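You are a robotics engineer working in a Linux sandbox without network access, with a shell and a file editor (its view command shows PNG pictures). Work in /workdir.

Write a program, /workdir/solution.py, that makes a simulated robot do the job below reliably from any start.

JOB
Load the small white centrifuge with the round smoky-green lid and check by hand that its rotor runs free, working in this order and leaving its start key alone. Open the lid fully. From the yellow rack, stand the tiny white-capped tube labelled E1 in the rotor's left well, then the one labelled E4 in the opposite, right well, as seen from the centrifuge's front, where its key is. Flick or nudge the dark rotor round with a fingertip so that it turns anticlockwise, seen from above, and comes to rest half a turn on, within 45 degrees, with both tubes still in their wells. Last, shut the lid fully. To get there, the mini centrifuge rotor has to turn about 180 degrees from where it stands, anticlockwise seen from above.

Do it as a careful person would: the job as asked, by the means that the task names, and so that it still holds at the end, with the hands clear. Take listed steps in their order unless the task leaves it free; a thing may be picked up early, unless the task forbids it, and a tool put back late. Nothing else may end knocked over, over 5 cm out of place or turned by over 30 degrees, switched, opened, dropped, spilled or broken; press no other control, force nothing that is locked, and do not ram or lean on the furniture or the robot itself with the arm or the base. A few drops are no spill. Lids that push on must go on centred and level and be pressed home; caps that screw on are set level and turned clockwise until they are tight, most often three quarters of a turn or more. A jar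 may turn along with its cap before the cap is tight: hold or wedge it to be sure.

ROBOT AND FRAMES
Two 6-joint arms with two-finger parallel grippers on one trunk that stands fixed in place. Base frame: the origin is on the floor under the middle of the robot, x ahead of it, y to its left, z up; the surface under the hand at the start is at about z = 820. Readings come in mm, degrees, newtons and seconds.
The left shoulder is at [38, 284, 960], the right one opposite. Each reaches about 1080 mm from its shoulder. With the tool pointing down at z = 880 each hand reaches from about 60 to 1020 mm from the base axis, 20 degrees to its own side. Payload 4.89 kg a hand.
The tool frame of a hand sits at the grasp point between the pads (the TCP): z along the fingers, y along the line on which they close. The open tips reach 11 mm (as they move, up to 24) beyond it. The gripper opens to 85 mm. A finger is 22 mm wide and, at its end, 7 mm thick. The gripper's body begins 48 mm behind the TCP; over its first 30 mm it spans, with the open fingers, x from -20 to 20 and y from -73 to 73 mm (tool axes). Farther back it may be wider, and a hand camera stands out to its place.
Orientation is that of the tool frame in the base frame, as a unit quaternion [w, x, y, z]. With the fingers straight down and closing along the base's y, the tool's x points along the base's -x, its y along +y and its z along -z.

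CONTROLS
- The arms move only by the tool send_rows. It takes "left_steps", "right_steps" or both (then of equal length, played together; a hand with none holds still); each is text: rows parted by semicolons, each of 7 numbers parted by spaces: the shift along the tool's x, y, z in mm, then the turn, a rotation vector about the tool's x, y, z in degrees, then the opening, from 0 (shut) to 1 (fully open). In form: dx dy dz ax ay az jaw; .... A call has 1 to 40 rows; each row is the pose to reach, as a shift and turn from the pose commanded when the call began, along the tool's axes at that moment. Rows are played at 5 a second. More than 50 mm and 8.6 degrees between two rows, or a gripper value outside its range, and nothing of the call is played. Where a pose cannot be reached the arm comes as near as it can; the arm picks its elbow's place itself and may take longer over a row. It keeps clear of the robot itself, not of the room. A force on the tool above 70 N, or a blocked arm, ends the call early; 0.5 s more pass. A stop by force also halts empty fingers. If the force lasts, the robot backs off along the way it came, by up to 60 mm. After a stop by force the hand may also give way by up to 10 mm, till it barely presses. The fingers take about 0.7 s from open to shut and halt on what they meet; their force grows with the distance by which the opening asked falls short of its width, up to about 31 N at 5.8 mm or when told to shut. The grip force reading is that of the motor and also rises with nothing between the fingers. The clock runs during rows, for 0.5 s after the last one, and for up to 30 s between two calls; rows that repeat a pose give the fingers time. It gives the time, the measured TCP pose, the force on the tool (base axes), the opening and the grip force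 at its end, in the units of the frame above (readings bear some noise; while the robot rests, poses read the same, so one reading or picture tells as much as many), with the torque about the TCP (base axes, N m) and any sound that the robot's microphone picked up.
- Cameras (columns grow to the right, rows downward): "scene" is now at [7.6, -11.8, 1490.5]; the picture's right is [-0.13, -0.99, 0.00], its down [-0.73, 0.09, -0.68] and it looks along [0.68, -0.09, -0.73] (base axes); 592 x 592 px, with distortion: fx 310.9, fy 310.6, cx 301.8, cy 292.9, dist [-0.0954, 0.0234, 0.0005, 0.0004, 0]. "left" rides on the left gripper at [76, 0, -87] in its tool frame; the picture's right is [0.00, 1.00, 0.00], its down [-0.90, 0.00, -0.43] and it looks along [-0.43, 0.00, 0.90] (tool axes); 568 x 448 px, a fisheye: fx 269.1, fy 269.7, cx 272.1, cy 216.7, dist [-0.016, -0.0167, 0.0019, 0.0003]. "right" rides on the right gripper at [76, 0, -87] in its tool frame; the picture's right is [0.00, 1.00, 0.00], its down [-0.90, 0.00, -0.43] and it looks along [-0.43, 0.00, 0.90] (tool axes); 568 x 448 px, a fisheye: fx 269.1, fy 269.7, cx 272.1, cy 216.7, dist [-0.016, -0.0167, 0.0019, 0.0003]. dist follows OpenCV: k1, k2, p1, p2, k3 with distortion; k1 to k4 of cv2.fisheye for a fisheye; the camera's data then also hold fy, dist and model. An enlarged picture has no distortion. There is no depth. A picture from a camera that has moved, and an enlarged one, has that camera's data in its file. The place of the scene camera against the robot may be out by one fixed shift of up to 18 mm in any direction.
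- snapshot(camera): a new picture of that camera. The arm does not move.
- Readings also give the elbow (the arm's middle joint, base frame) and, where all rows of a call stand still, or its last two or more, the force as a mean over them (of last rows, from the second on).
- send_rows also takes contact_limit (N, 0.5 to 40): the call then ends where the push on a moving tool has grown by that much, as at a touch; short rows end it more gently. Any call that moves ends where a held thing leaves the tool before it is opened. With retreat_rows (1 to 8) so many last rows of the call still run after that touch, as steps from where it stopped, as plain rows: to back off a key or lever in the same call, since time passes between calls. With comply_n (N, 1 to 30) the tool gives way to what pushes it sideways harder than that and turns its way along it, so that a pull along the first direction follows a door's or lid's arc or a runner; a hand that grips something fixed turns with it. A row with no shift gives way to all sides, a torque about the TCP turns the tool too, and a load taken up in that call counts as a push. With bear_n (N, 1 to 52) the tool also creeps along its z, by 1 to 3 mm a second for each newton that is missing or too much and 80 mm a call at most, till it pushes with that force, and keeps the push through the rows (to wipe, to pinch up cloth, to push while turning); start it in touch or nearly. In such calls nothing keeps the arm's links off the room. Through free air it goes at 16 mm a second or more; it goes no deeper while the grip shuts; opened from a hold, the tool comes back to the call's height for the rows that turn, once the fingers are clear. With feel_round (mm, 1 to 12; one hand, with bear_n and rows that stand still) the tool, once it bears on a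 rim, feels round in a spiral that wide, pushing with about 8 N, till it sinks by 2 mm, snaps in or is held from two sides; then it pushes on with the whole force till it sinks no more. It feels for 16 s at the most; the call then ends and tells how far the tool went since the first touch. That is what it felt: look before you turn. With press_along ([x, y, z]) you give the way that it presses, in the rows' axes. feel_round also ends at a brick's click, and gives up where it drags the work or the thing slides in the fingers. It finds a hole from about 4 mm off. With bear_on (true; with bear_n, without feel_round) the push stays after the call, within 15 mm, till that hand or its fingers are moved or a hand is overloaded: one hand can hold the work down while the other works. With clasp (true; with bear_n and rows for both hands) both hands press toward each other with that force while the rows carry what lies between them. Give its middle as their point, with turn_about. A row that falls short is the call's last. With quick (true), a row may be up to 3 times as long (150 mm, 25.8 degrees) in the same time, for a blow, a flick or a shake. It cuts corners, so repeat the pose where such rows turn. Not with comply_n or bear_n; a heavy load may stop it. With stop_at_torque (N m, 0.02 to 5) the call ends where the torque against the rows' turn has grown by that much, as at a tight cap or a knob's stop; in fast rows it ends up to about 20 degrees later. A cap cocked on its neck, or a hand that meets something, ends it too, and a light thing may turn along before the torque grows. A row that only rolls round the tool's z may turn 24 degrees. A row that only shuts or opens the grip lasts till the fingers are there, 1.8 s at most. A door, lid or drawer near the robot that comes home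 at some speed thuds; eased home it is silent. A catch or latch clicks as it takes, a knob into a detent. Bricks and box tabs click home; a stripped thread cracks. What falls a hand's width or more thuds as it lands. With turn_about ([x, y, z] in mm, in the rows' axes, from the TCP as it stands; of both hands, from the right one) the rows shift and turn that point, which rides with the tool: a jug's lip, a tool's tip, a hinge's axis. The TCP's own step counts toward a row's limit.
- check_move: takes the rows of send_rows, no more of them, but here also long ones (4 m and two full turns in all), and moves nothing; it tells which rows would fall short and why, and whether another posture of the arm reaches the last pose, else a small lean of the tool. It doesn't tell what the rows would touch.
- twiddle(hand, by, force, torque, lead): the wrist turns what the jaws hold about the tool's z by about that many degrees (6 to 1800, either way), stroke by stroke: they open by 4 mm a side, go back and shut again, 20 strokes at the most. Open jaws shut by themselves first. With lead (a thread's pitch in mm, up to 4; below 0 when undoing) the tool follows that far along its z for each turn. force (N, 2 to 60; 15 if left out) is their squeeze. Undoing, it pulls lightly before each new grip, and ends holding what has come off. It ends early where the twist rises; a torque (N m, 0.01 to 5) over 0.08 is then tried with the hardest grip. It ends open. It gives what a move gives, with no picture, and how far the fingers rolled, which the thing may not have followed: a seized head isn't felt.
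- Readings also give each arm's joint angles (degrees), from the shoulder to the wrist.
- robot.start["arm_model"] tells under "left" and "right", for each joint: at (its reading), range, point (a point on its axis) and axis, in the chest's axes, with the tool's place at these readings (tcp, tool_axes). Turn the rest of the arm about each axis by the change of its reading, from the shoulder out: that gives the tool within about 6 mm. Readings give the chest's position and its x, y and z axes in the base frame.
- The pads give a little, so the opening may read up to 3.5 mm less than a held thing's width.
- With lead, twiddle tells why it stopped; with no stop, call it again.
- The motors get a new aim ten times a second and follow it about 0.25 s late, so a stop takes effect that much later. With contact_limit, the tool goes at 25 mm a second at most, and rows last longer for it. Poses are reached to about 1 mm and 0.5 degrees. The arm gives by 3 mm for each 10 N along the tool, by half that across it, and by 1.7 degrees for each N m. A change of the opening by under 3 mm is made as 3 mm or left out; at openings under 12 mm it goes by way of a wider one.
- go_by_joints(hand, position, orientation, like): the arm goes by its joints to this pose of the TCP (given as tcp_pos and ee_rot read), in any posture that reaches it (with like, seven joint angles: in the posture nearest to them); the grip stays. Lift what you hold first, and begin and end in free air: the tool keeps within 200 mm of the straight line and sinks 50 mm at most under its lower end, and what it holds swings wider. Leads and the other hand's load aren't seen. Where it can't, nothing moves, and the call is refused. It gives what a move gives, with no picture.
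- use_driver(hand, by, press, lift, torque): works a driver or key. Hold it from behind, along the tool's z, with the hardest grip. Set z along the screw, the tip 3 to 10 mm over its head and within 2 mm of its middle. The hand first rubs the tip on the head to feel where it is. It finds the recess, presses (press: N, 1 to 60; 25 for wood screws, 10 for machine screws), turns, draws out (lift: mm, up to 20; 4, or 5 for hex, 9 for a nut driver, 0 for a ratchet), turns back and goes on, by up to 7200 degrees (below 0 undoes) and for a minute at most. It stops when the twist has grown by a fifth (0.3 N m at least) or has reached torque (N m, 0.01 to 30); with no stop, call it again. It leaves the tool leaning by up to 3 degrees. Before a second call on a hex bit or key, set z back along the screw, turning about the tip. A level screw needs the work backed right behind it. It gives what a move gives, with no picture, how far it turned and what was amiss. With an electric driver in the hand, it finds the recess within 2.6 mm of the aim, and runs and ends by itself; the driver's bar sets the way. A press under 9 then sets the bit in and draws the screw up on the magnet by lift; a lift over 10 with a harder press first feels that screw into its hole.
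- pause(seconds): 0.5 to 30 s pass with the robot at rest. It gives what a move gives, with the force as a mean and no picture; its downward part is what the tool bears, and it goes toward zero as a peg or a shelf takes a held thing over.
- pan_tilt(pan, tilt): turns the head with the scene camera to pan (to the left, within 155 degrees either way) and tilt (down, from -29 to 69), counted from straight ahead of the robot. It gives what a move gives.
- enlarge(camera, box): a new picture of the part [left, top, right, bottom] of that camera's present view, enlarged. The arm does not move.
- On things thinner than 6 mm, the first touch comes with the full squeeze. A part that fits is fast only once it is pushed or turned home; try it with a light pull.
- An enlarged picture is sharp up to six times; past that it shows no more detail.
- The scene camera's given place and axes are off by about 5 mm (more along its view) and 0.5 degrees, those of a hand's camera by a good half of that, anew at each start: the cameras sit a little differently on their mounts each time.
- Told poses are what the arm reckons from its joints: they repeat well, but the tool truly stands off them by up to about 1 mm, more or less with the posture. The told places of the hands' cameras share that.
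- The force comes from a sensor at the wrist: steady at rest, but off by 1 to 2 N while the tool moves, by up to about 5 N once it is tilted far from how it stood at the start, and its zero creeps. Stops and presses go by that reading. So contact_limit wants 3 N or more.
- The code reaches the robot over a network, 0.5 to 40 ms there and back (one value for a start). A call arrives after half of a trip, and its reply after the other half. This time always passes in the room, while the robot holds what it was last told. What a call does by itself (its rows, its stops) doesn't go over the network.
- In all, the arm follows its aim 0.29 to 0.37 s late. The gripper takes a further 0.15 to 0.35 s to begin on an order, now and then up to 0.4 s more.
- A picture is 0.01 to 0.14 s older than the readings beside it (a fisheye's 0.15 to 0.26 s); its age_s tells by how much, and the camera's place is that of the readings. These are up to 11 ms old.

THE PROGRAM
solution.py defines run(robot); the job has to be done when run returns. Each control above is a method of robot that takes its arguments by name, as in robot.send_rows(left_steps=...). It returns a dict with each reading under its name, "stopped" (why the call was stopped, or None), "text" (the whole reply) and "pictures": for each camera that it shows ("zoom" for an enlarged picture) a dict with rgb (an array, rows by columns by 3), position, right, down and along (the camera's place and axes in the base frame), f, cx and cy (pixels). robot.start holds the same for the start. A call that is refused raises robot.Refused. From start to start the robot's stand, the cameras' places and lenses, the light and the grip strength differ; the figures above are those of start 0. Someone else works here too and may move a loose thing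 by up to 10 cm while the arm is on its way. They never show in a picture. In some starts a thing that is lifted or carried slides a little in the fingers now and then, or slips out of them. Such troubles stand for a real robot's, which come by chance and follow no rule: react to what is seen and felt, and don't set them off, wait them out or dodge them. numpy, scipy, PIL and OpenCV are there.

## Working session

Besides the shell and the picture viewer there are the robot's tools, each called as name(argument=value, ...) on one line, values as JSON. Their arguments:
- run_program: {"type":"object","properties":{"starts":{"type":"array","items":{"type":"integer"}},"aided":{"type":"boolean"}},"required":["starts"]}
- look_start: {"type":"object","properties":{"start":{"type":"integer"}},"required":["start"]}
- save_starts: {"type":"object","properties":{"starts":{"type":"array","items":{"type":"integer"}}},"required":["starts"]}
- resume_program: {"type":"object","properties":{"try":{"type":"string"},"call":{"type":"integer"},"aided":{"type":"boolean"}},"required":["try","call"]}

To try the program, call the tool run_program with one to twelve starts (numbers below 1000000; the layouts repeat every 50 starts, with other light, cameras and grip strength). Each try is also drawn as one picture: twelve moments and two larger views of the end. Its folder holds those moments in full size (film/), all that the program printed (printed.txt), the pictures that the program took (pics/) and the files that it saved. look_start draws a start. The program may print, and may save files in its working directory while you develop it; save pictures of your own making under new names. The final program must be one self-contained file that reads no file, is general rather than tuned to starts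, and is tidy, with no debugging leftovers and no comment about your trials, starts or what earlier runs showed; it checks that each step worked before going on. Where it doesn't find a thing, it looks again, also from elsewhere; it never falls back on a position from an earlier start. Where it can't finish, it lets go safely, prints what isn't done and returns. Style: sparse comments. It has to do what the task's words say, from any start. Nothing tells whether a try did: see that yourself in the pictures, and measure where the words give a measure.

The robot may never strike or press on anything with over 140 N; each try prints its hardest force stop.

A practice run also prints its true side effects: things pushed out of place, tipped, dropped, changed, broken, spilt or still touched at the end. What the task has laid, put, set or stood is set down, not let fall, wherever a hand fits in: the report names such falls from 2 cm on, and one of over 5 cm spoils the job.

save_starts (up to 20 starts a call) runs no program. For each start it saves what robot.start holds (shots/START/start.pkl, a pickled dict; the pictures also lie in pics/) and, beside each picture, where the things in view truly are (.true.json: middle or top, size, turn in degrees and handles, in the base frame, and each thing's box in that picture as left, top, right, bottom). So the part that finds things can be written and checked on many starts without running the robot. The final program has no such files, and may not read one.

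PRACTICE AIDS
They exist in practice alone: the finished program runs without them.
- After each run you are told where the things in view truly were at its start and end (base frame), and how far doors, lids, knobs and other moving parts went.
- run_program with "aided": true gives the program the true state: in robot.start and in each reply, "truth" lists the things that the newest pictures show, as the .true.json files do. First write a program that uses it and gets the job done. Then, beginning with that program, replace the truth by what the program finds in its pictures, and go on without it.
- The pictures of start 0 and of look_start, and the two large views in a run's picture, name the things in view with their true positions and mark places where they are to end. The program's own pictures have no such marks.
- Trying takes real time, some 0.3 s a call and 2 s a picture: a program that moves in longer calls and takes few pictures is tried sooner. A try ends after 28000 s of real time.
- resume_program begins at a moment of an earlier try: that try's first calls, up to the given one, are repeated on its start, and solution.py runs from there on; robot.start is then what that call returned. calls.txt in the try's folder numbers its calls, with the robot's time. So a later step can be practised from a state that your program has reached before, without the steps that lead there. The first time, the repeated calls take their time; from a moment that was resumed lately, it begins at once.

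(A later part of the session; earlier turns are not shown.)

run_program(starts=[1003,2117,3228,4339,5440,6551,7662,8773,9884,10995,21206,32317])

```text
start 1003: the program ran to its end; ended at 257 s after 134 calls; force stops 0; side effects: none; picture: runs/034_start1003/film.png
truly, at the start (base frame, mm): mini centrifuge lid middle [711.0, 50.0, 935.0], turned to -0.0 degrees (shut 0.0, open 100.0); micro tube middle [560.0, 91.0, 849.0], turned -84.0 degrees; micro tube middle [560.0, 29.0, 849.0], turned -104.0 degrees; sample tube middle [566.0, 271.0, 879.0], turned -92.0 degrees; sample tube middle [566.0, 242.0, 879.0], turned -100.0 degrees; sample tube middle [566.0, 300.0, 879.0], turned -75.0 degrees; sample tube middle [566.0, 329.0, 879.0], turned -74.0 degrees; sample tube middle [595.0, 329.0, 879.0], turned -102.0 degrees; sample tube middle [566.0, 358.0, 879.0], turned -115.0 degrees; sample tube middle [595.0, 358.0, 879.0], turned -101.0 degrees; block heater power switch middle [644.0, 236.0, 866.0], turned to -7.0 degrees (shut -7.0, open 7.0); tube rack middle [580.0, 300.0, 847.0], turned -90.0 degrees; block heater setpoint dial middle [641.0, 292.0, 862.0], turned to 0.0 degrees (shut 0.0, open 270.0); lab bottle middle [899.0, 290.0, 1206.0], turned -89.0 degrees; lab bottle middle [900.0, 191.0, 1206.0], turned -71.0 degrees; lab bottle middle [908.0, 396.0, 1223.0], turned -104.0 degrees
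truly, at the end (base frame, mm): mini centrifuge lid middle [711.0, 50.0, 935.0], turned to -0.0 degrees (shut 0.0, open 100.0); micro tube middle [715.0, 17.0, 897.0], turned 95.0 degrees; mini centrifuge left well top [715.0, 16.0, 872.0], turned 89.0 degrees; micro tube middle [716.0, 84.0, 897.0], turned 75.0 degrees; mini centrifuge right well top [716.0, 84.0, 872.0], turned 89.0 degrees; mini centrifuge rotor middle [715.0, 50.0, 876.0], turned to 178.8 degrees (shut 0.0, open 360.0); sample tube middle [566.0, 329.0, 879.0], turned -74.0 degrees; sample tube middle [566.0, 358.0, 879.0], turned -115.0 degrees; sample tube middle [566.0, 300.0, 879.0], turned -75.0 degrees; sample tube middle [566.0, 271.0, 879.0], turned -92.0 degrees; sample tube middle [566.0, 242.0, 879.0], turned -100.0 degrees; sample tube middle [595.0, 329.0, 879.0], turned -102.0 degrees; sample tube middle [595.0, 358.0, 879.0], turned -101.0 degrees; tube rack middle [580.0, 300.0, 847.0], turned -90.0 degrees; lab spoon middle [545.0, -282.0, 822.0], turned -90.0 degrees; lab timer add key middle [598.0, -393.0, 843.0], slid to -0.0 (shut 0.0, open 2.0)
truly, parts that move: mini centrifuge lid turns from 0 (shut) to 100 (open) degrees: -0 at the start, -0 to 100 on the way, -0 at the end; block heater power switch turns from -7 (shut) to 7 (open) degrees: -7 at the start, -7 to -7 on the way, -7 at the end; block heater setpoint dial turns from 0 (shut) to 270 (open) degrees: 0 at the start, 0 to 0 on the way, 0 at the end; lab timer add key slides from 0 (shut) to 2 (open) mm: -0 at the start, -0 to -0 on the way, -0 at the end; lab timer start key slides from 0 (shut) to 2 (open) mm: -0 at the start, -0 to -0 on the way, -0 at the end; lab timer clear key slides from 0 (shut) to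 2 (open) mm: -0 at the start, -0 to -0 on the way, -0 at the end; mini centrifuge start key slides from 0 (shut) to 2 (open) mm: -0 at the start, -0 to -0 on the way, -0 at the end; mini centrifuge rotor turns from 0 (shut) to 360 (open) degrees: 0 at the start, 0 to 178.8 on the way, 178.8 at the end
Done: both tubes are loaded, the rotor ran free for half a turn and the lid is shut.

start 2117: the program ran to its end; ended at 247 s after 130 calls; force stops 0; side effects: none; picture: runs/034_start2117/film.png
truly, at the start (base frame, mm): mini centrifuge lid middle [711.0, 0.0, 935.0], turned to -0.0 degrees (shut 0.0, open 100.0); micro tube middle [560.0, 41.0, 849.0], turned -84.0 degrees; micro tube middle [560.0, -21.0, 849.0], turned -104.0 degrees; sample tube middle [566.0, 221.0, 879.0], turned -92.0 degrees; sample tube middle [566.0, 192.0, 879.0], turned -100.0 degrees; sample tube middle [566.0, 250.0, 879.0], turned -75.0 degrees; sample tube middle [566.0, 279.0, 879.0], turned -74.0 degrees; sample tube middle [595.0, 279.0, 879.0], turned -102.0 degrees; sample tube middle [566.0, 308.0, 879.0], turned -115.0 degrees; sample tube middle [595.0, 308.0, 879.0], turned -101.0 degrees; block heater power switch middle [644.0, 186.0, 866.0], turned to -7.0 degrees (shut -7.0, open 7.0); tube rack middle [580.0, 250.0, 847.0], turned -90.0 degrees; block heater setpoint dial middle [641.0, 242.0, 862.0], turned to 0.0 degrees (shut 0.0, open 270.0); lab bottle middle [899.0, 240.0, 1206.0], turned -89.0 degrees; lab bottle middle [900.0, 141.0, 1206.0], turned -71.0 degrees; block heater middle [755.0, 250.0, 877.0], turned -90.0 degrees
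truly, at the end (base frame, mm): mini centrifuge lid middle [711.0, 0.0, 935.0], turned to -0.0 degrees (shut 0.0, open 100.0); micro tube middle [714.0, -34.0, 897.0], turned 94.0 degrees; mini centrifuge left well top [713.0, -34.0, 872.0], turned 87.0 degrees; micro tube middle [717.0, 34.0, 897.0], turned 73.0 degrees; mini centrifuge right well top [717.0, 34.0, 872.0], turned 87.0 degrees; mini centrifuge rotor middle [715.0, 0.0, 876.0], turned to 177.0 degrees (shut 0.0, open 360.0); sample tube middle [566.0, 308.0, 879.0], turned -115.0 degrees; sample tube middle [566.0, 279.0, 879.0], turned -74.0 degrees; sample tube middle [566.0, 250.0, 879.0], turned -75.0 degrees; sample tube middle [595.0, 308.0, 879.0], turned -101.0 degrees; sample tube middle [595.0, 279.0, 879.0], turned -102.0 degrees; sample tube middle [566.0, 221.0, 879.0], turned -92.0 degrees; sample tube middle [566.0, 192.0, 879.0], turned -100.0 degrees; tube rack middle [580.0, 250.0, 847.0], turned -90.0 degrees; lab spoon middle [545.0, -332.0, 822.0], turned -90.0 degrees; block heater setpoint dial middle [641.0, 242.0, 862.0], turned to 0.0 degrees (shut 0.0, open 270.0)
truly, parts that move: mini centrifuge lid turns from 0 (shut) to 100 (open) degrees: -0 at the start, -0 to 100 on the way, -0 at the end; block heater power switch turns from -7 (shut) to 7 (open) degrees: -7 at the start, -7 to -7 on the way, -7 at the end; block heater setpoint dial turns from 0 (shut) to 270 (open) degrees: 0 at the start, 0 to 0 on the way, 0 at the end; lab timer add key slides from 0 (shut) to 2 (open) mm: -0 at the start, -0 to -0 on the way, -0 at the end; lab timer start key slides from 0 (shut) to 2 (open) mm: -0 at the start, -0 to -0 on the way, -0 at the end; mini centrifuge start key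 slides from 0 (shut) to 2 (open) mm: -0 at the start, -0 to -0 on the way, -0 at the end; mini centrifuge rotor turns from 0 (shut) to 360 (open) degrees: 0 at the start, 0 to 177 on the way, 177 at the end; middle island cupboard left drawer slides from 0 (shut) to 390 (open) mm: 0 at the start, 0 to 0 on the way, 0 at the end
Done: both tubes are loaded, the rotor ran free for half a turn and the lid is shut.

start 3228: the program ran to its end; ended at 247 s after 134 calls; force stops 0; side effects: none; picture: runs/034_start3228/film.png
truly, at the start (base frame, mm): mini centrifuge lid middle [711.0, 0.0, 935.0], turned to -0.0 degrees (shut 0.0, open 100.0); micro tube middle [560.0, 41.0, 849.0], turned -84.0 degrees; micro tube middle [560.0, -21.0, 849.0], turned -104.0 degrees
truly, at the end (base frame, mm): mini centrifuge lid middle [711.0, 0.0, 935.0], turned to -0.0 degrees (shut 0.0, open 100.0); micro tube middle [714.0, -34.0, 897.0], turned 95.0 degrees; mini centrifuge left well top [714.0, -34.0, 872.0], turned 88.0 degrees; micro tube middle [717.0, 34.0, 897.0], turned 75.0 degrees; mini centrifuge right well top [716.0, 34.0, 872.0], turned 88.0 degrees; mini centrifuge rotor middle [715.0, 0.0, 876.0], turned to 178.2 degrees (shut 0.0, open 360.0); sample tube middle [566.0, 308.0, 879.0], turned -115.0 degrees; sample tube middle [566.0, 279.0, 879.0], turned -74.0 degrees; sample tube middle [566.0, 250.0, 879.0], turned -75.0 degrees; sample tube middle [595.0, 308.0, 879.0], turned -101.0 degrees; sample tube middle [595.0, 279.0, 879.0], turned -102.0 degrees; sample tube middle [566.0, 221.0, 879.0], turned -92.0 degrees; sample tube middle [566.0, 192.0, 879.0], turned -100.0 degrees; tube rack middle [580.0, 250.0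, 847.0], turned -90.0 degrees; lab spoon middle [545.0, -332.0, 822.0], turned -90.0 degrees; block heater setpoint dial middle [641.0, 242.0, 862.0], turned to 0.0 degrees (shut 0.0, open 270.0)
truly, parts that move: mini centrifuge lid turns from 0 (shut) to 100 (open) degrees: -0 at the start, -0 to 100 on the way, -0 at the end; block heater setpoint dial turns from 0 (shut) to 270 (open) degrees: 0 at the start, 0 to 0 on the way, 0 at the end; block heater power switch turns from -7 (shut) to 7 (open) degrees: -7 at the start, -7 to -7 on the way, -7 at the end; mini centrifuge start key slides from 0 (shut) to 2 (open) mm: -0 at the start, -0 to -0 on the way, -0 at the end; mini centrifuge rotor turns from 0 (shut) to 360 (open) degrees: 0 at the start, -0.4 to 178.2 on the way, 178.2 at the end; middle island cupboard left drawer slides from 0 (shut) to 390 (open) mm: 0 at the start, 0 to 0 on the way, 0 at the end
Done: both tubes are loaded, the rotor ran free for half a turn and the lid is shut.

start 4339: the program ran to its end; ended at 253 s after 131 calls; force stops 0; side effects: none; picture: runs/034_start4339/film.png
truly, at the start (base frame, mm): mini centrifuge lid middle [711.0, -50.0, 935.0], turned to -0.0 degrees (shut 0.0, open 100.0); micro tube middle [560.0, -9.0, 849.0], turned -84.0 degrees; micro tube middle [560.0, -71.0, 849.0], turned -104.0 degrees; sample tube middle [566.0, 229.0, 879.0], turned -74.0 degrees; sample tube middle [566.0, 200.0, 879.0], turned -75.0 degrees; sample tube middle [566.0, 258.0, 879.0], turned -115.0 degrees; sample tube middle [566.0, 171.0, 879.0], turned -92.0 degrees; sample tube middle [595.0, 229.0, 879.0], turned -102.0 degrees; sample tube middle [566.0, 142.0, 879.0], turned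 -100.0 degrees; sample tube middle [595.0, 258.0, 879.0], turned -101.0 degrees; tube rack middle [580.0, 200.0, 847.0], turned -90.0 degrees; block heater setpoint dial middle [641.0, 192.0, 862.0], turned to 0.0 degrees (shut 0.0, open 270.0); block heater power switch middle [644.0, 136.0, 866.0], turned to -7.0 degrees (shut -7.0, open 7.0); lab bottle middle [899.0, 190.0, 1206.0], turned -89.0 degrees; lab bottle middle [908.0, 296.0, 1223.0], turned -104.0 degrees; lab bottle middle [900.0, 91.0, 1206.0], turned -71.0 degrees
truly, at the end (base frame, mm): mini centrifuge lid middle [711.0, -50.0, 935.0], turned to -0.0 degrees (shut 0.0, open 100.0); micro tube middle [715.0, -83.0, 897.0], turned 96.0 degrees; mini centrifuge left well top [715.0, -84.0, 872.0], turned 90.0 degrees; micro tube middle [715.0, -16.0, 897.0], turned 76.0 degrees; mini centrifuge right well top [715.0, -16.0, 872.0], turned 90.0 degrees; mini centrifuge rotor middle [715.0, -50.0, 876.0], turned to 179.8 degrees (shut 0.0, open 360.0); sample tube middle [566.0, 258.0, 879.0], turned -115.0 degrees; sample tube middle [566.0, 229.0, 879.0], turned -74.0 degrees; sample tube middle [595.0, 258.0, 879.0], turned -101.0 degrees; sample tube middle [566.0, 200.0, 879.0], turned -75.0 degrees; sample tube middle [595.0, 229.0, 879.0], turned -102.0 degrees; sample tube middle [566.0, 171.0, 879.0], turned -92.0 degrees; sample tube middle [566.0, 142.0, 879.0], turned -100.0 degrees; lab spoon middle [545.0, -382.0, 822.0], turned -90.0 degrees; tube rack middle [580.0, 200.0, 847.0], turned -90.0 degrees; beaker middle [590.0, 460.0, 857.0], turned -90.0 degrees
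truly, parts that move: mini centrifuge lid turns from 0 (shut) to 100 (open) degrees: -0 at the start, -0 to 100 on the way, -0 at the end; block heater setpoint dial turns from 0 (shut) to 270 (open) degrees: 0 at the start, 0 to 0 on the way, 0 at the end; block heater power switch turns from -7 (shut) to 7 (open) degrees: -7 at the start, -7 to -7 on the way, -7 at the end; lab timer add key slides from 0 (shut) to 2 (open) mm: -0 at the start, -0 to -0 on the way, -0 at the end; mini centrifuge start key slides from 0 (shut) to 2 (open) mm: -0 at the start, -0 to -0 on the way, -0 at the end; mini centrifuge rotor turns from 0 (shut) to 360 (open) degrees: 0 at the start, 0 to 179.8 on the way, 179.8 at the end; middle island cupboard left drawer slides from 0 (shut) to 390 (open) mm: 0 at the start, 0 to 0 on the way, 0 at the end
Done: both tubes are loaded, the rotor ran free for half a turn and the lid is shut.

start 5440: the program ran to its end; ended at 250 s after 130 calls; force stops 0; side effects: none; picture: runs/034_start5440/film.png
truly, at the start (base frame, mm): mini centrifuge lid middle [711.0, 0.0, 935.0], turned to -0.0 degrees (shut 0.0, open 100.0); micro tube middle [560.0, 41.0, 849.0], turned -84.0 degrees; micro tube middle [560.0, -21.0, 849.0], turned -104.0 degrees; sample tube middle [566.0, 192.0, 879.0], turned -100.0 degrees; sample tube middle [566.0, 221.0, 879.0], turned -92.0 degrees; sample tube middle [566.0, 250.0, 879.0], turned -75.0 degrees; sample tube middle [566.0, 279.0, 879.0], turned -74.0 degrees; reagent bottle middle [887.0, -226.0, 1190.0], turned -95.0 degrees; reagent bottle middle [890.0, -306.0, 1190.0], turned -70.0 degrees; sample tube middle [595.0, 279.0, 879.0], turned -102.0 degrees; sample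 tube middle [566.0, 308.0, 879.0], turned -115.0 degrees; sample tube middle [595.0, 308.0, 879.0], turned -101.0 degrees; beaker middle [650.0, -350.0, 857.0], turned -90.0 degrees; lab spoon middle [545.0, -332.0, 822.0], turned -90.0 degrees; reagent bottle middle [887.0, -381.0, 1190.0], turned -73.0 degrees; block heater power switch middle [644.0, 186.0, 866.0], turned to -7.0 degrees (shut -7.0, open 7.0)
truly, at the end (base frame, mm): mini centrifuge lid middle [711.0, 0.0, 935.0], turned to -0.0 degrees (shut 0.0, open 100.0); micro tube middle [715.0, -33.0, 897.0], turned 96.0 degrees; mini centrifuge left well top [715.0, -34.0, 872.0], turned 90.0 degrees; micro tube middle [715.0, 33.0, 897.0], turned 75.0 degrees; mini centrifuge right well top [715.0, 34.0, 872.0], turned 90.0 degrees; mini centrifuge rotor middle [715.0, 0.0, 876.0], turned to 179.4 degrees (shut 0.0, open 360.0); sample tube middle [566.0, 308.0, 879.0], turned -115.0 degrees; sample tube middle [566.0, 279.0, 879.0], turned -74.0 degrees; sample tube middle [566.0, 250.0, 879.0], turned -75.0 degrees; sample tube middle [595.0, 308.0, 879.0], turned -101.0 degrees; sample tube middle [595.0, 279.0, 879.0], turned -102.0 degrees; sample tube middle [566.0, 221.0, 879.0], turned -92.0 degrees; sample tube middle [566.0, 192.0, 879.0], turned -100.0 degrees; tube rack middle [580.0, 250.0, 847.0], turned -90.0 degrees; lab spoon middle [545.0, -332.0, 822.0], turned -90.0 degrees; block heater setpoint dial middle [641.0, 242.0, 862.0], turned to 0.0 degrees (shut 0.0, open 270.0)
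truly, parts that move: mini centrifuge lid turns from 0 (shut) to 100 (open) degrees: -0 at the start, -0 to 100 on the way, -0 at the end; block heater power switch turns from -7 (shut) to 7 (open) degrees: -7 at the start, -7 to -7 on the way, -7 at the end; block heater setpoint dial turns from 0 (shut) to 270 (open) degrees: 0 at the start, 0 to 0 on the way, 0 at the end; lab timer add key slides from 0 (shut) to 2 (open) mm: -0 at the start, -0 to -0 on the way, -0 at the end; lab timer start key slides from 0 (shut) to 2 (open) mm: -0 at the start, -0 to -0 on the way, -0 at the end; mini centrifuge start key slides from 0 (shut) to 2 (open) mm: -0 at the start, -0 to -0 on the way, -0 at the end; mini centrifuge rotor turns from 0 (shut) to 360 (open) degrees: 0 at the start, -0.2 to 179.4 on the way, 179.4 at the end; middle island cupboard left drawer slides from 0 (shut) to 390 (open) mm: 0 at the start, 0 to 0 on the way, 0 at the end
Done: both tubes are loaded, the rotor ran free for half a turn and the lid is shut.

start 6551: the program ran to its end; ended at 256 s after 133 calls; force stops 0; side effects: none; picture: runs/034_start6551/film.png
truly, at the start (base frame, mm): mini centrifuge lid middle [661.0, 0.0, 935.0], turned to -0.0 degrees (shut 0.0, open 100.0); micro tube middle [510.0, 41.0, 849.0], turned -84.0 degrees; micro tube middle [510.0, -21.0, 849.0], turned -104.0 degrees; sample tube middle [516.0, 192.0, 879.0], turned -100.0 degrees; sample tube middle [516.0, 221.0, 879.0], turned -92.0 degrees; sample tube middle [516.0, 250.0, 879.0], turned -75.0 degrees; sample tube middle [516.0, 279.0, 879.0], turned -74.0 degrees; sample tube middle [545.0, 279.0, 879.0], turned -102.0 degrees; sample tube middle [516.0, 308.0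, 879.0], turned -115.0 degrees; sample tube middle [545.0, 308.0, 879.0], turned -101.0 degrees; block heater power switch middle [594.0, 186.0, 866.0], turned to -7.0 degrees (shut -7.0, open 7.0); tube rack middle [530.0, 250.0, 847.0], turned -90.0 degrees; block heater setpoint dial middle [591.0, 242.0, 862.0], turned to 0.0 degrees (shut 0.0, open 270.0); reagent bottle middle [842.0, -144.0, 1190.0], turned -78.0 degrees; reagent bottle middle [837.0, -226.0, 1190.0], turned -95.0 degrees; reagent bottle middle [840.0, -62.0, 1190.0], turned -71.0 degrees
truly, at the end (base frame, mm): mini centrifuge lid middle [661.0, 0.0, 935.0], turned to -0.0 degrees (shut 0.0, open 100.0); micro tube middle [665.0, -34.0, 897.0], turned 111.0 degrees; mini centrifuge left well top [665.0, -34.0, 872.0], turned 89.0 degrees; micro tube middle [665.0, 34.0, 897.0], turned 76.0 degrees; mini centrifuge right well top [665.0, 34.0, 872.0], turned 89.0 degrees; mini centrifuge rotor middle [665.0, 0.0, 876.0], turned to 179.3 degrees (shut 0.0, open 360.0); sample tube middle [516.0, 308.0, 879.0], turned -115.0 degrees; sample tube middle [516.0, 279.0, 879.0], turned -74.0 degrees; sample tube middle [545.0, 308.0, 879.0], turned -101.0 degrees; sample tube middle [516.0, 250.0, 879.0], turned -75.0 degrees; sample tube middle [545.0, 279.0, 879.0], turned -102.0 degrees; sample tube middle [516.0, 221.0, 879.0], turned -92.0 degrees; sample tube middle [516.0, 192.0, 879.0], turned -100.0 degrees; tube rack middle [530.0, 250.0, 847.0], turned -90.0 degrees; lab spoon middle [495.0, -332.0, 822.0], turned -90.0 degrees; block heater setpoint dial middle [591.0, 242.0, 862.0], turned to 0.0 degrees (shut 0.0, open 270.0)
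truly, parts that move: mini centrifuge lid turns from 0 (shut) to 100 (open) degrees: -0 at the start, -0 to 100 on the way, -0 at the end; block heater power switch turns from -7 (shut) to 7 (open) degrees: -7 at the start, -7 to -7 on the way, -7 at the end; block heater setpoint dial turns from 0 (shut) to 270 (open) degrees: 0 at the start, 0 to 0 on the way, 0 at the end; lab timer add key slides from 0 (shut) to 2 (open) mm: -0 at the start, -0 to -0 on the way, -0 at the end; lab timer start key slides from 0 (shut) to 2 (open) mm: -0 at the start, -0 to -0 on the way, -0 at the end; mini centrifuge start key slides from 0 (shut) to 2 (open) mm: -0 at the start, -0 to -0 on the way, -0 at the end; mini centrifuge rotor turns from 0 (shut) to 360 (open) degrees: 0 at the start, -0.1 to 179.3 on the way, 179.3 at the end; middle island cupboard left drawer slides from 0 (shut) to 390 (open) mm: 0 at the start, 0 to 0 on the way, 0 at the end
Done: both tubes are loaded, the rotor ran free for half a turn and the lid is shut.

start 7662: the program ran to its end; ended at 255 s after 132 calls; force stops 0; side effects: none; picture: runs/034_start7662/film.png
truly, at the start (base frame, mm): mini centrifuge lid middle [761.0, 50.0, 935.0], turned to -0.0 degrees (shut 0.0, open 100.0); micro tube middle [610.0, 91.0, 849.0], turned -84.0 degrees; micro tube middle [610.0, 29.0, 849.0], turned -104.0 degrees
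truly, at the end (base frame, mm): mini centrifuge lid middle [761.0, 50.0, 935.0], turned to -0.0 degrees (shut 0.0, open 100.0); micro tube middle [764.0, 16.0, 897.0], turned 94.0 degrees; mini centrifuge left well top [764.0, 16.0, 872.0], turned 87.0 degrees; micro tube middle [767.0, 83.0, 897.0], turned 73.0 degrees; mini centrifuge right well top [767.0, 84.0, 872.0], turned 87.0 degrees; mini centrifuge rotor middle [765.0, 50.0, 876.0], turned to 177.1 degrees (shut 0.0, open 360.0); sample tube middle [616.0, 329.0, 879.0], turned -74.0 degrees; sample tube middle [616.0, 300.0, 879.0], turned -75.0 degrees; sample tube middle [616.0, 358.0, 879.0], turned -115.0 degrees; sample tube middle [616.0, 271.0, 879.0], turned -92.0 degrees; sample tube middle [616.0, 242.0, 879.0], turned -100.0 degrees; sample tube middle [645.0, 329.0, 879.0], turned -102.0 degrees; sample tube middle [645.0, 358.0, 879.0], turned -101.0 degrees; tube rack middle [630.0, 300.0, 847.0], turned -90.0 degrees; lab spoon middle [595.0, -282.0, 822.0], turned -90.0 degrees; lab timer clear key middle [639.0, -441.0, 843.0], slid to -0.0 (shut 0.0, open 2.0)
truly, parts that move: mini centrifuge lid turns from 0 (shut) to 100 (open) degrees: -0 at the start, -0 to 100 on the way, -0 at the end; block heater setpoint dial turns from 0 (shut) to 270 (open) degrees: 0 at the start, 0 to 0 on the way, 0 at the end; block heater power switch turns from -7 (shut) to 7 (open) degrees: -7 at the start, -7 to -7 on the way, -7 at the end; mini centrifuge start key slides from 0 (shut) to 2 (open) mm: -0 at the start, -0 to -0 on the way, -0 at the end; mini centrifuge rotor turns from 0 (shut) to 360 (open) degrees: 0 at the start, -0.2 to 177.1 on the way, 177.1 at the end; middle island cupboard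 left drawer slides from 0 (shut) to 390 (open) mm: 0 at the start, 0 to 0 on the way, 0 at the end; lab timer clear key slides from 0 (shut) to 2 (open) mm: -0 at the start, -0 to -0 on the way, -0 at the end
Done: both tubes are loaded, the rotor ran free for half a turn and the lid is shut.

start 8773: the program ran to its end; ended at 252 s after 131 calls; force stops 0; side effects: none; picture: runs/034_start8773/film.png
truly, at the start (base frame, mm): mini centrifuge lid middle [711.0, 0.0, 935.0], turned to -0.0 degrees (shut 0.0, open 100.0); micro tube middle [560.0, 41.0, 849.0], turned -84.0 degrees; micro tube middle [560.0, -21.0, 849.0], turned -104.0 degrees
truly, at the end (base frame, mm): mini centrifuge lid middle [711.0, 0.0, 935.0], turned to -0.0 degrees (shut 0.0, open 100.0); micro tube middle [715.0, -34.0, 897.0], turned 96.0 degrees; mini centrifuge left well top [714.0, -34.0, 872.0], turned 89.0 degrees; micro tube middle [717.0, 34.0, 897.0], turned 75.0 degrees; mini centrifuge right well top [716.0, 34.0, 872.0], turned 89.0 degrees; mini centrifuge rotor middle [715.0, 0.0, 876.0], turned to 178.7 degrees (shut 0.0, open 360.0); sample tube middle [566.0, 308.0, 879.0], turned -115.0 degrees; sample tube middle [566.0, 279.0, 879.0], turned -74.0 degrees; sample tube middle [566.0, 250.0, 879.0], turned -75.0 degrees; sample tube middle [595.0, 308.0, 879.0], turned -101.0 degrees; sample tube middle [595.0, 279.0, 879.0], turned -102.0 degrees; sample tube middle [566.0, 221.0, 879.0], turned -92.0 degrees; sample tube middle [566.0, 192.0, 879.0], turned -100.0 degrees; tube rack middle [580.0, 250.0, 847.0], turned -90.0 degrees; lab spoon middle [545.0, -332.0, 822.0], turned -90.0 degrees; block heater setpoint dial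 middle [641.0, 242.0, 862.0], turned to 0.0 degrees (shut 0.0, open 270.0)
truly, parts that move: mini centrifuge lid turns from 0 (shut) to 100 (open) degrees: -0 at the start, -0 to 100 on the way, -0 at the end; block heater setpoint dial turns from 0 (shut) to 270 (open) degrees: 0 at the start, 0 to 0 on the way, 0 at the end; block heater power switch turns from -7 (shut) to 7 (open) degrees: -7 at the start, -7 to -7 on the way, -7 at the end; lab timer add key slides from 0 (shut) to 2 (open) mm: -0 at the start, -0 to -0 on the way, -0 at the end; lab timer start key slides from 0 (shut) to 2 (open) mm: -0 at the start, -0 to -0 on the way, -0 at the end; mini centrifuge start key slides from 0 (shut) to 2 (open) mm: -0 at the start, -0 to -0 on the way, -0 at the end; mini centrifuge rotor turns from 0 (shut) to 360 (open) degrees: 0 at the start, -0.4 to 178.7 on the way, 178.7 at the end; middle island cupboard left drawer slides from 0 (shut) to 390 (open) mm: 0 at the start, 0 to 0 on the way, 0 at the end
Done: both tubes are loaded, the rotor ran free for half a turn and the lid is shut.

start 9884: the program ran to its end; ended at 249 s after 131 calls; force stops 0; side effects: none; picture: runs/034_start9884/film.png
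truly, at the start (base frame, mm): mini centrifuge lid middle [711.0, 50.0, 935.0], turned to -0.0 degrees (shut 0.0, open 100.0); micro tube middle [560.0, 91.0, 849.0], turned -84.0 degrees; micro tube middle [560.0, 29.0, 849.0], turned -104.0 degrees; reagent bottle middle [887.0, -176.0, 1190.0], turned -95.0 degrees; test weight middle [680.0, -100.0, 843.0], turned 180.0 degrees; lab spoon middle [545.0, -282.0, 822.0], turned -90.0 degrees; reagent bottle middle [892.0, -94.0, 1190.0], turned -78.0 degrees; micro tube rack middle [570.0, 60.0, 831.0], turned -90.0 degrees; beaker middle [650.0, -300.0, 857.0], turned -90.0 degrees; reagent bottle middle [890.0, -12.0, 1190.0], turned -71.0 degrees
truly, at the end (base frame, mm): mini centrifuge lid middle [711.0, 50.0, 935.0], turned to -0.0 degrees (shut 0.0, open 100.0); micro tube middle [713.0, 16.0, 897.0], turned 94.0 degrees; mini centrifuge left well top [714.0, 16.0, 872.0], turned 87.0 degrees; micro tube middle [716.0, 83.0, 897.0], turned 74.0 degrees; mini centrifuge right well top [717.0, 84.0, 872.0], turned 87.0 degrees; mini centrifuge rotor middle [715.0, 50.0, 876.0], turned to 177.4 degrees (shut 0.0, open 360.0); sample tube middle [566.0, 329.0, 879.0], turned -74.0 degrees; sample tube middle [566.0, 358.0, 879.0], turned -115.0 degrees; sample tube middle [566.0, 300.0, 879.0], turned -75.0 degrees; sample tube middle [566.0, 271.0, 879.0], turned -92.0 degrees; sample tube middle [566.0, 242.0, 879.0], turned -100.0 degrees; sample tube middle [595.0, 329.0, 879.0], turned -102.0 degrees; sample tube middle [595.0, 358.0, 879.0], turned -101.0 degrees; tube rack middle [580.0, 300.0, 847.0], turned -90.0 degrees; lab spoon middle [545.0, -282.0, 822.0], turned -90.0 degrees; lab timer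 add key middle [598.0, -394.0, 843.0], slid to -0.0 (shut 0.0, open 2.0)
truly, parts that move: mini centrifuge lid turns from 0 (shut) to 100 (open) degrees: -0 at the start, -0 to 100 on the way, -0 at the end; block heater setpoint dial turns from 0 (shut) to 270 (open) degrees: 0 at the start, 0 to 0 on the way, 0 at the end; block heater power switch turns from -7 (shut) to 7 (open) degrees: -7 at the start, -7 to -7 on the way, -7 at the end; lab timer add key slides from 0 (shut) to 2 (open) mm: -0 at the start, -0 to -0 on the way, -0 at the end; lab timer start key slides from 0 (shut) to 2 (open) mm: -0 at the start, -0 to -0 on the way, -0 at the end; lab timer clear key slides from 0 (shut) to 2 (open) mm: -0 at the start, -0 to -0 on the way, -0 at the end; mini centrifuge start key slides from 0 (shut) to 2 (open) mm: -0 at the start, -0 to -0 on the way, -0 at the end; mini centrifuge rotor turns from 0 (shut) to 360 (open) degrees: 0 at the start, -0.3 to 177.4 on the way, 177.4 at the end
Done: both tubes are loaded, the rotor ran free for half a turn and the lid is shut.

start 10995: the program ran to its end; ended at 250 s after 132 calls; force stops 0; side effects: none; picture: runs/034_start10995/film.png
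truly, at the start (base frame, mm): mini centrifuge lid middle [711.0, -50.0, 935.0], turned to -0.0 degrees (shut 0.0, open 100.0); micro tube middle [560.0, -9.0, 849.0], turned -84.0 degrees; micro tube middle [560.0, -71.0, 849.0], turned -104.0 degrees; sample tube middle [566.0, 142.0, 879.0], turned -100.0 degrees; sample tube middle [566.0, 171.0, 879.0], turned -92.0 degrees; sample tube middle [566.0, 200.0, 879.0], turned -75.0 degrees; sample tube middle [566.0, 229.0, 879.0], turned -74.0 degrees; sample tube middle [566.0, 258.0, 879.0], turned -115.0 degrees; sample tube middle [595.0, 229.0, 879.0], turned -102.0 degrees; reagent bottle middle [887.0, -276.0, 1190.0], turned -95.0 degrees; reagent bottle middle [892.0, -194.0, 1190.0], turned -78.0 degrees; sample tube middle [595.0, 258.0, 879.0], turned -101.0 degrees; reagent bottle middle [890.0, -112.0, 1190.0], turned -71.0 degrees; test weight middle [680.0, -200.0, 843.0], turned 180.0 degrees; tube rack middle [580.0, 200.0, 847.0], turned -90.0 degrees; block heater power switch middle [644.0, 136.0, 866.0], turned to -7.0 degrees (shut -7.0, open 7.0)
truly, at the end (base frame, mm): mini centrifuge lid middle [711.0, -50.0, 935.0], turned to -0.0 degrees (shut 0.0, open 100.0); micro tube middle [714.0, -84.0, 897.0], turned 94.0 degrees; mini centrifuge left well top [714.0, -84.0, 872.0], turned 88.0 degrees; micro tube middle [717.0, -16.0, 897.0], turned 74.0 degrees; mini centrifuge right well top [716.0, -16.0, 872.0], turned 88.0 degrees; mini centrifuge rotor middle [715.0, -50.0, 876.0], turned to 177.8 degrees (shut 0.0, open 360.0); sample tube middle [566.0, 258.0, 879.0], turned -115.0 degrees; sample tube middle [566.0, 229.0, 879.0], turned -74.0 degrees; sample tube middle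 [595.0, 258.0, 879.0], turned -101.0 degrees; sample tube middle [566.0, 200.0, 879.0], turned -75.0 degrees; sample tube middle [595.0, 229.0, 879.0], turned -102.0 degrees; sample tube middle [566.0, 171.0, 879.0], turned -92.0 degrees; sample tube middle [566.0, 142.0, 879.0], turned -100.0 degrees; lab spoon middle [545.0, -382.0, 822.0], turned -90.0 degrees; beaker middle [590.0, 460.0, 857.0], turned -90.0 degrees; tube rack middle [580.0, 200.0, 847.0], turned -90.0 degrees
truly, parts that move: mini centrifuge lid turns from 0 (shut) to 100 (open) degrees: -0 at the start, -0 to 100 on the way, -0 at the end; block heater power switch turns from -7 (shut) to 7 (open) degrees: -7 at the start, -7 to -7 on the way, -7 at the end; block heater setpoint dial turns from 0 (shut) to 270 (open) degrees: 0 at the start, 0 to 0 on the way, 0 at the end; lab timer add key slides from 0 (shut) to 2 (open) mm: -0 at the start, -0 to -0 on the way, -0 at the end; mini centrifuge start key slides from 0 (shut) to 2 (open) mm: -0 at the start, -0 to -0 on the way, -0 at the end; mini centrifuge rotor turns from 0 (shut) to 360 (open) degrees: 0 at the start, 0 to 177.8 on the way, 177.8 at the end; middle island cupboard left drawer slides from 0 (shut) to 390 (open) mm: 0 at the start, 0 to 0 on the way, 0 at the end
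Done: both tubes are loaded, the rotor ran free for half a turn and the lid is shut.

start 21206: the program ran to its end; ended at 255 s after 133 calls; force stops 0; side effects: none; picture: runs/034_start21206/film.png
truly, at the start (base frame, mm): mini centrifuge lid middle [761.0, 50.0, 935.0], turned to -0.0 degrees (shut 0.0, open 100.0); micro tube middle [610.0, 91.0, 849.0], turned -84.0 degrees; micro tube middle [610.0, 29.0, 849.0], turned -104.0 degrees; sample tube middle [616.0, 271.0, 879.0], turned -92.0 degrees; sample tube middle [616.0, 242.0, 879.0], turned -100.0 degrees; sample tube middle [616.0, 300.0, 879.0], turned -75.0 degrees; sample tube middle [616.0, 329.0, 879.0], turned -74.0 degrees; sample tube middle [616.0, 358.0, 879.0], turned -115.0 degrees; sample tube middle [645.0, 329.0, 879.0], turned -102.0 degrees; sample tube middle [645.0, 358.0, 879.0], turned -101.0 degrees; tube rack middle [630.0, 300.0, 847.0], turned -90.0 degrees; block heater power switch middle [694.0, 236.0, 866.0], turned to -7.0 degrees (shut -7.0, open 7.0); block heater setpoint dial middle [691.0, 292.0, 862.0], turned to 0.0 degrees (shut 0.0, open 270.0)
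truly, at the end (base frame, mm): mini centrifuge lid middle [762.0, 50.0, 935.0], turned to -0.0 degrees (shut 0.0, open 100.0); micro tube middle [764.0, 16.0, 897.0], turned 94.0 degrees; mini centrifuge left well top [764.0, 16.0, 872.0], turned 87.0 degrees; micro tube middle [768.0, 84.0, 897.0], turned 74.0 degrees; mini centrifuge right well top [767.0, 84.0, 872.0], turned 87.0 degrees; mini centrifuge rotor middle [766.0, 50.0, 876.0], turned to 177.4 degrees (shut 0.0, open 360.0); sample tube middle [616.0, 329.0, 879.0], turned -74.0 degrees; sample tube middle [616.0, 358.0, 879.0], turned -115.0 degrees; sample tube middle [616.0, 300.0, 879.0], turned -75.0 degrees; sample tube middle [616.0, 271.0, 879.0], turned -92.0 degrees; sample tube middle [616.0, 242.0, 879.0], turned -100.0 degrees; sample tube middle [645.0, 329.0, 879.0], turned -102.0 degrees; sample tube middle [645.0, 358.0, 879.0], turned -101.0 degrees; tube rack middle [630.0, 300.0, 847.0], turned -90.0 degrees; lab spoon middle [595.0, -282.0, 822.0], turned -90.0 degrees; lab timer start key middle [644.0, -417.0, 843.0], slid to -0.0 (shut 0.0, open 2.0)
truly, parts that move: mini centrifuge lid turns from 0 (shut) to 100 (open) degrees: -0 at the start, -0 to 100 on the way, -0 at the end; block heater power switch turns from -7 (shut) to 7 (open) degrees: -7 at the start, -7 to -7 on the way, -7 at the end; block heater setpoint dial turns from 0 (shut) to 270 (open) degrees: 0 at the start, 0 to 0 on the way, 0 at the end; lab timer add key slides from 0 (shut) to 2 (open) mm: -0 at the start, -0 to -0 on the way, -0 at the end; lab timer start key slides from 0 (shut) to 2 (open) mm: -0 at the start, -0 to -0 on the way, -0 at the end; lab timer clear key slides from 0 (shut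) to 2 (open) mm: -0 at the start, -0 to -0 on the way, -0 at the end; mini centrifuge start key slides from 0 (shut) to 2 (open) mm: -0 at the start, -0 to -0 on the way, -0 at the end; mini centrifuge rotor turns from 0 (shut) to 360 (open) degrees: 0 at the start, -0.1 to 177.4 on the way, 177.4 at the end
Done: both tubes are loaded, the rotor ran free for half a turn and the lid is shut.

start 32317: the program ran to its end; ended at 247 s after 134 calls; force stops 0; side effects: none; picture: runs/034_start32317/film.png
truly, at the start (base frame, mm): mini centrifuge lid middle [711.0, 0.0, 935.0], turned to -0.0 degrees (shut 0.0, open 100.0); micro tube middle [560.0, 41.0, 849.0], turned -84.0 degrees; micro tube middle [560.0, -21.0, 849.0], turned -104.0 degrees; reagent bottle middle [887.0, -226.0, 1190.0], turned -95.0 degrees; beaker middle [650.0, -350.0, 857.0], turned -90.0 degrees; lab spoon middle [545.0, -332.0, 822.0], turned -90.0 degrees; reagent bottle middle [890.0, -306.0, 1190.0], turned -70.0 degrees; reagent bottle middle [892.0, -144.0, 1190.0], turned -78.0 degrees; test weight middle [680.0, -150.0, 843.0], turned 180.0 degrees; lab timer add key middle [598.0, -444.0, 843.0], slid to -0.0 (shut 0.0, open 2.0); reagent bottle middle [890.0, -62.0, 1190.0], turned -71.0 degrees; sample tube middle [566.0, 221.0, 879.0], turned -92.0 degrees; sample tube middle [566.0, 192.0, 879.0], turned -100.0 degrees; sample tube middle [566.0, 250.0, 879.0], turned -75.0 degrees; lab timer start key middle [593.0, -467.0, 843.0], slid to -0.0 (shut 0.0, open 2.0); conical flask middle [790.0, -190.0, 890.0], turned -90.0 degrees
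truly, at the end (base frame, mm): mini centrifuge lid middle [711.0, 0.0, 935.0], turned to -0.0 degrees (shut 0.0, open 100.0); micro tube middle [713.0, -34.0, 897.0], turned 93.0 degrees; mini centrifuge left well top [713.0, -34.0, 872.0], turned 87.0 degrees; micro tube middle [717.0, 34.0, 897.0], turned 72.0 degrees; mini centrifuge right well top [717.0, 34.0, 872.0], turned 87.0 degrees; mini centrifuge rotor middle [715.0, 0.0, 876.0], turned to 176.8 degrees (shut 0.0, open 360.0); sample tube middle [566.0, 308.0, 879.0], turned -115.0 degrees; sample tube middle [566.0, 279.0, 879.0], turned -74.0 degrees; sample tube middle [566.0, 250.0, 879.0], turned -75.0 degrees; sample tube middle [595.0, 308.0, 879.0], turned -101.0 degrees; sample tube middle [595.0, 279.0, 879.0], turned -102.0 degrees; sample tube middle [566.0, 221.0, 879.0], turned -92.0 degrees; sample tube middle [566.0, 192.0, 879.0], turned -100.0 degrees; tube rack middle [580.0, 250.0, 847.0], turned -90.0 degrees; lab spoon middle [545.0, -332.0, 822.0], turned -90.0 degrees; block heater setpoint dial middle [641.0, 242.0, 862.0], turned to 0.0 degrees (shut 0.0, open 270.0)
truly, parts that move: mini centrifuge lid turns from 0 (shut) to 100 (open) degrees: -0 at the start, -0 to 100 on the way, -0 at the end; lab timer add key slides from 0 (shut) to 2 (open) mm: -0 at the start, -0 to -0 on the way, -0 at the end; lab timer start key slides from 0 (shut) to 2 (open) mm: -0 at the start, -0 to -0 on the way, -0 at the end; block heater setpoint dial turns from 0 (shut) to 270 (open) degrees: 0 at the start, 0 to 0 on the way, 0 at the end; block heater power switch turns from -7 (shut) to 7 (open) degrees: -7 at the start, -7 to -7 on the way, -7 at the end; mini centrifuge start key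 slides from 0 (shut) to 2 (open) mm: -0 at the start, -0 to -0 on the way, -0 at the end; mini centrifuge rotor turns from 0 (shut) to 360 (open) degrees: 0 at the start, 0 to 176.8 on the way, 176.8 at the end; middle island cupboard left drawer slides from 0 (shut) to 390 (open) mm: 0 at the start, 0 to 0 on the way, 0 at the end
Done: both tubes are loaded, the rotor ran free for half a turn and the lid is shut.
```

```bash
cd /workdir; head -3 runs/034_start1003/calls.txt | cut -c1-200; grep -il "thud\|left the tool" runs/034_start*/calls.txt runs/034_start*/printed.txt; ls runs/034_start1003/pics | grep png | tr '\n' ' '; python - <<'E'
import cv2,glob,numpy as np
ims=[]
for d in sorted(glob.glob('runs/034_start*')):
    z=sorted(glob.glob(d+'/pics/*zoom*.png'))
    im=cv2.resize(cv2.imread(z[-3]),(400,400)); cv2.putText(im,d.split('start')[1],(5,20),0,0.7,(0,255,255),2); ims.append(im)
cv2.imwrite('dev/t.png',np.vstack([np.hstack(ims[k:k+4]) for k in (0,4,8)]))
E
md5sum solution.py dev/main.py
```

```text
1 1.7 s send_rows
2 4.0 s send_rows
3 5.2 s pan_tilt
000_left.png 000_right.png 000_scene.png 005_scene.png 007_zoom.png 010_zoom.png 012_zoom.png 015_zoom.png 018_zoom.png 039_left.png 046_left.png 048_zoom.png 051_zoom.png 053_zoom.png 056_zoom.png 061_scene.png 064_zoom.png 067_zoom.png 069_zoom.png 079_zoom.png 087_zoom.png 092_zoom.png 094_zoom.png 096_zoom.png 106_zoom.png 113_zoom.png 123_zoom.png 133_zoom.png 141_left.png 163_left.png 9aae4022a4df2c1595218084c8776c85  solution.py
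9aae4022a4df2c1595218084c8776c85  dev/main.py
```

View /workdir/dev/t.png

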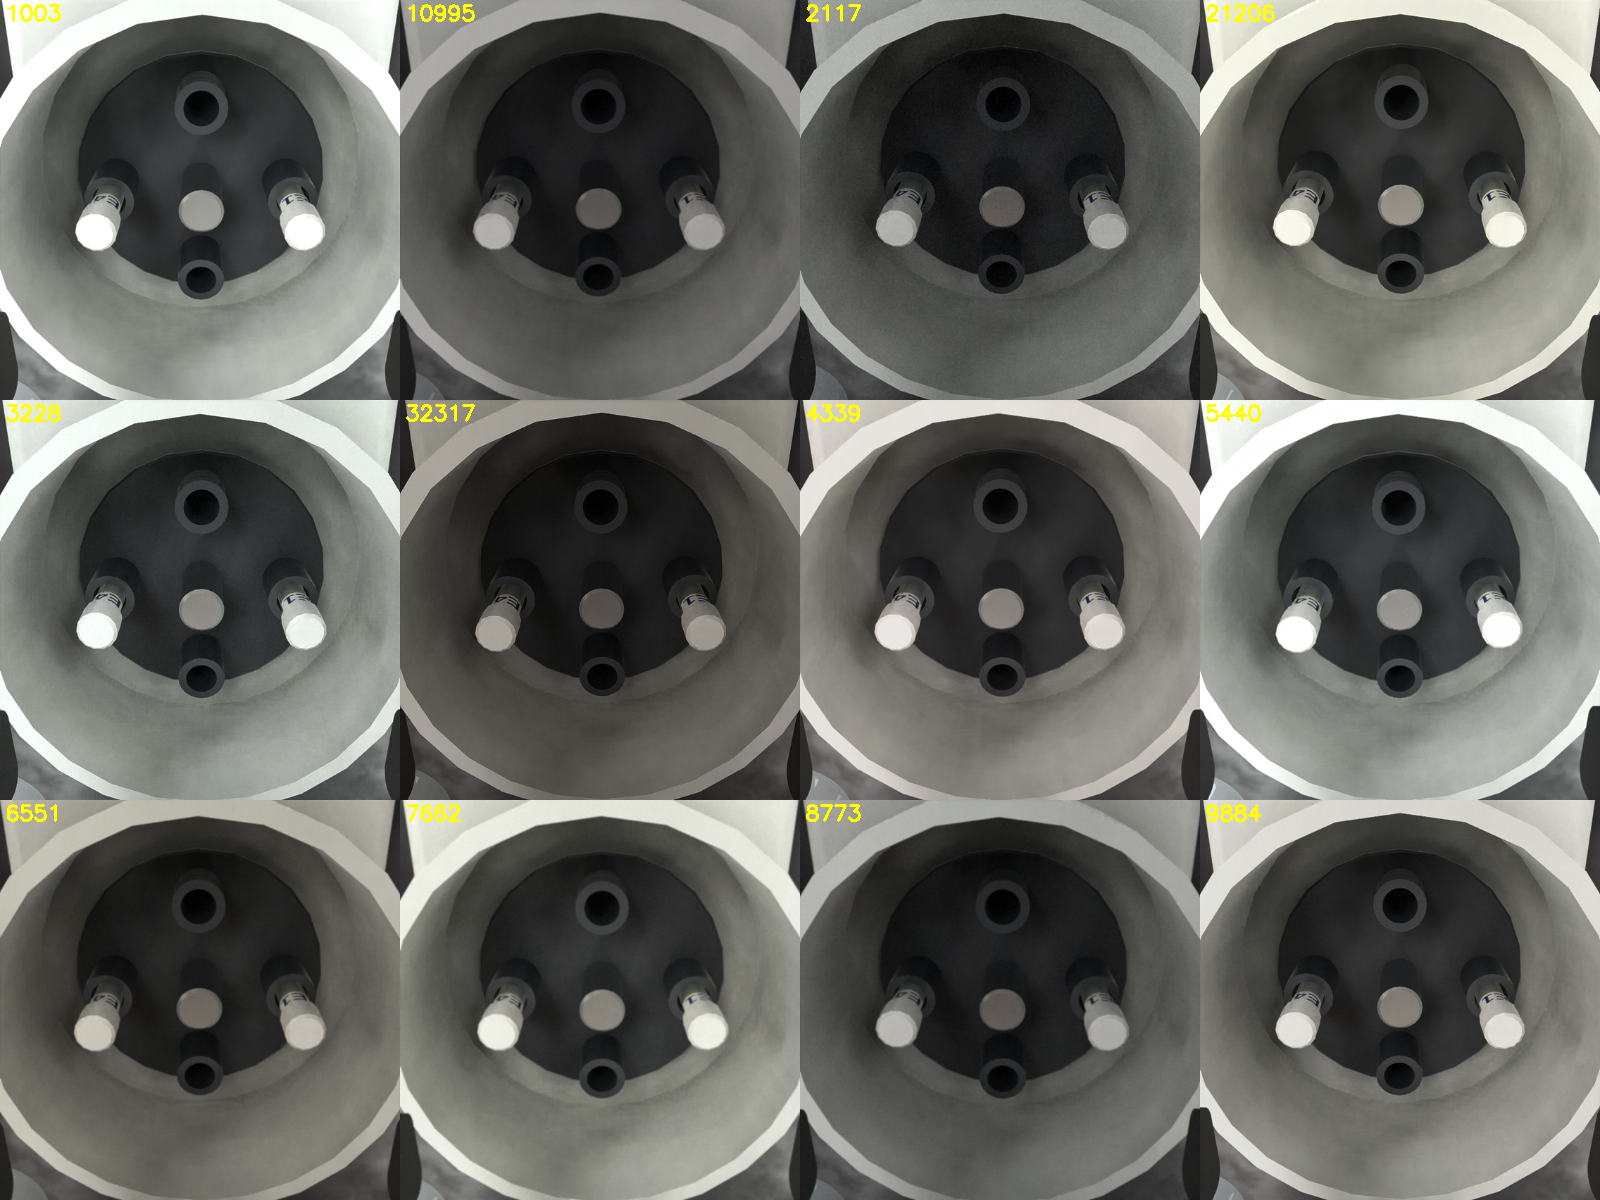

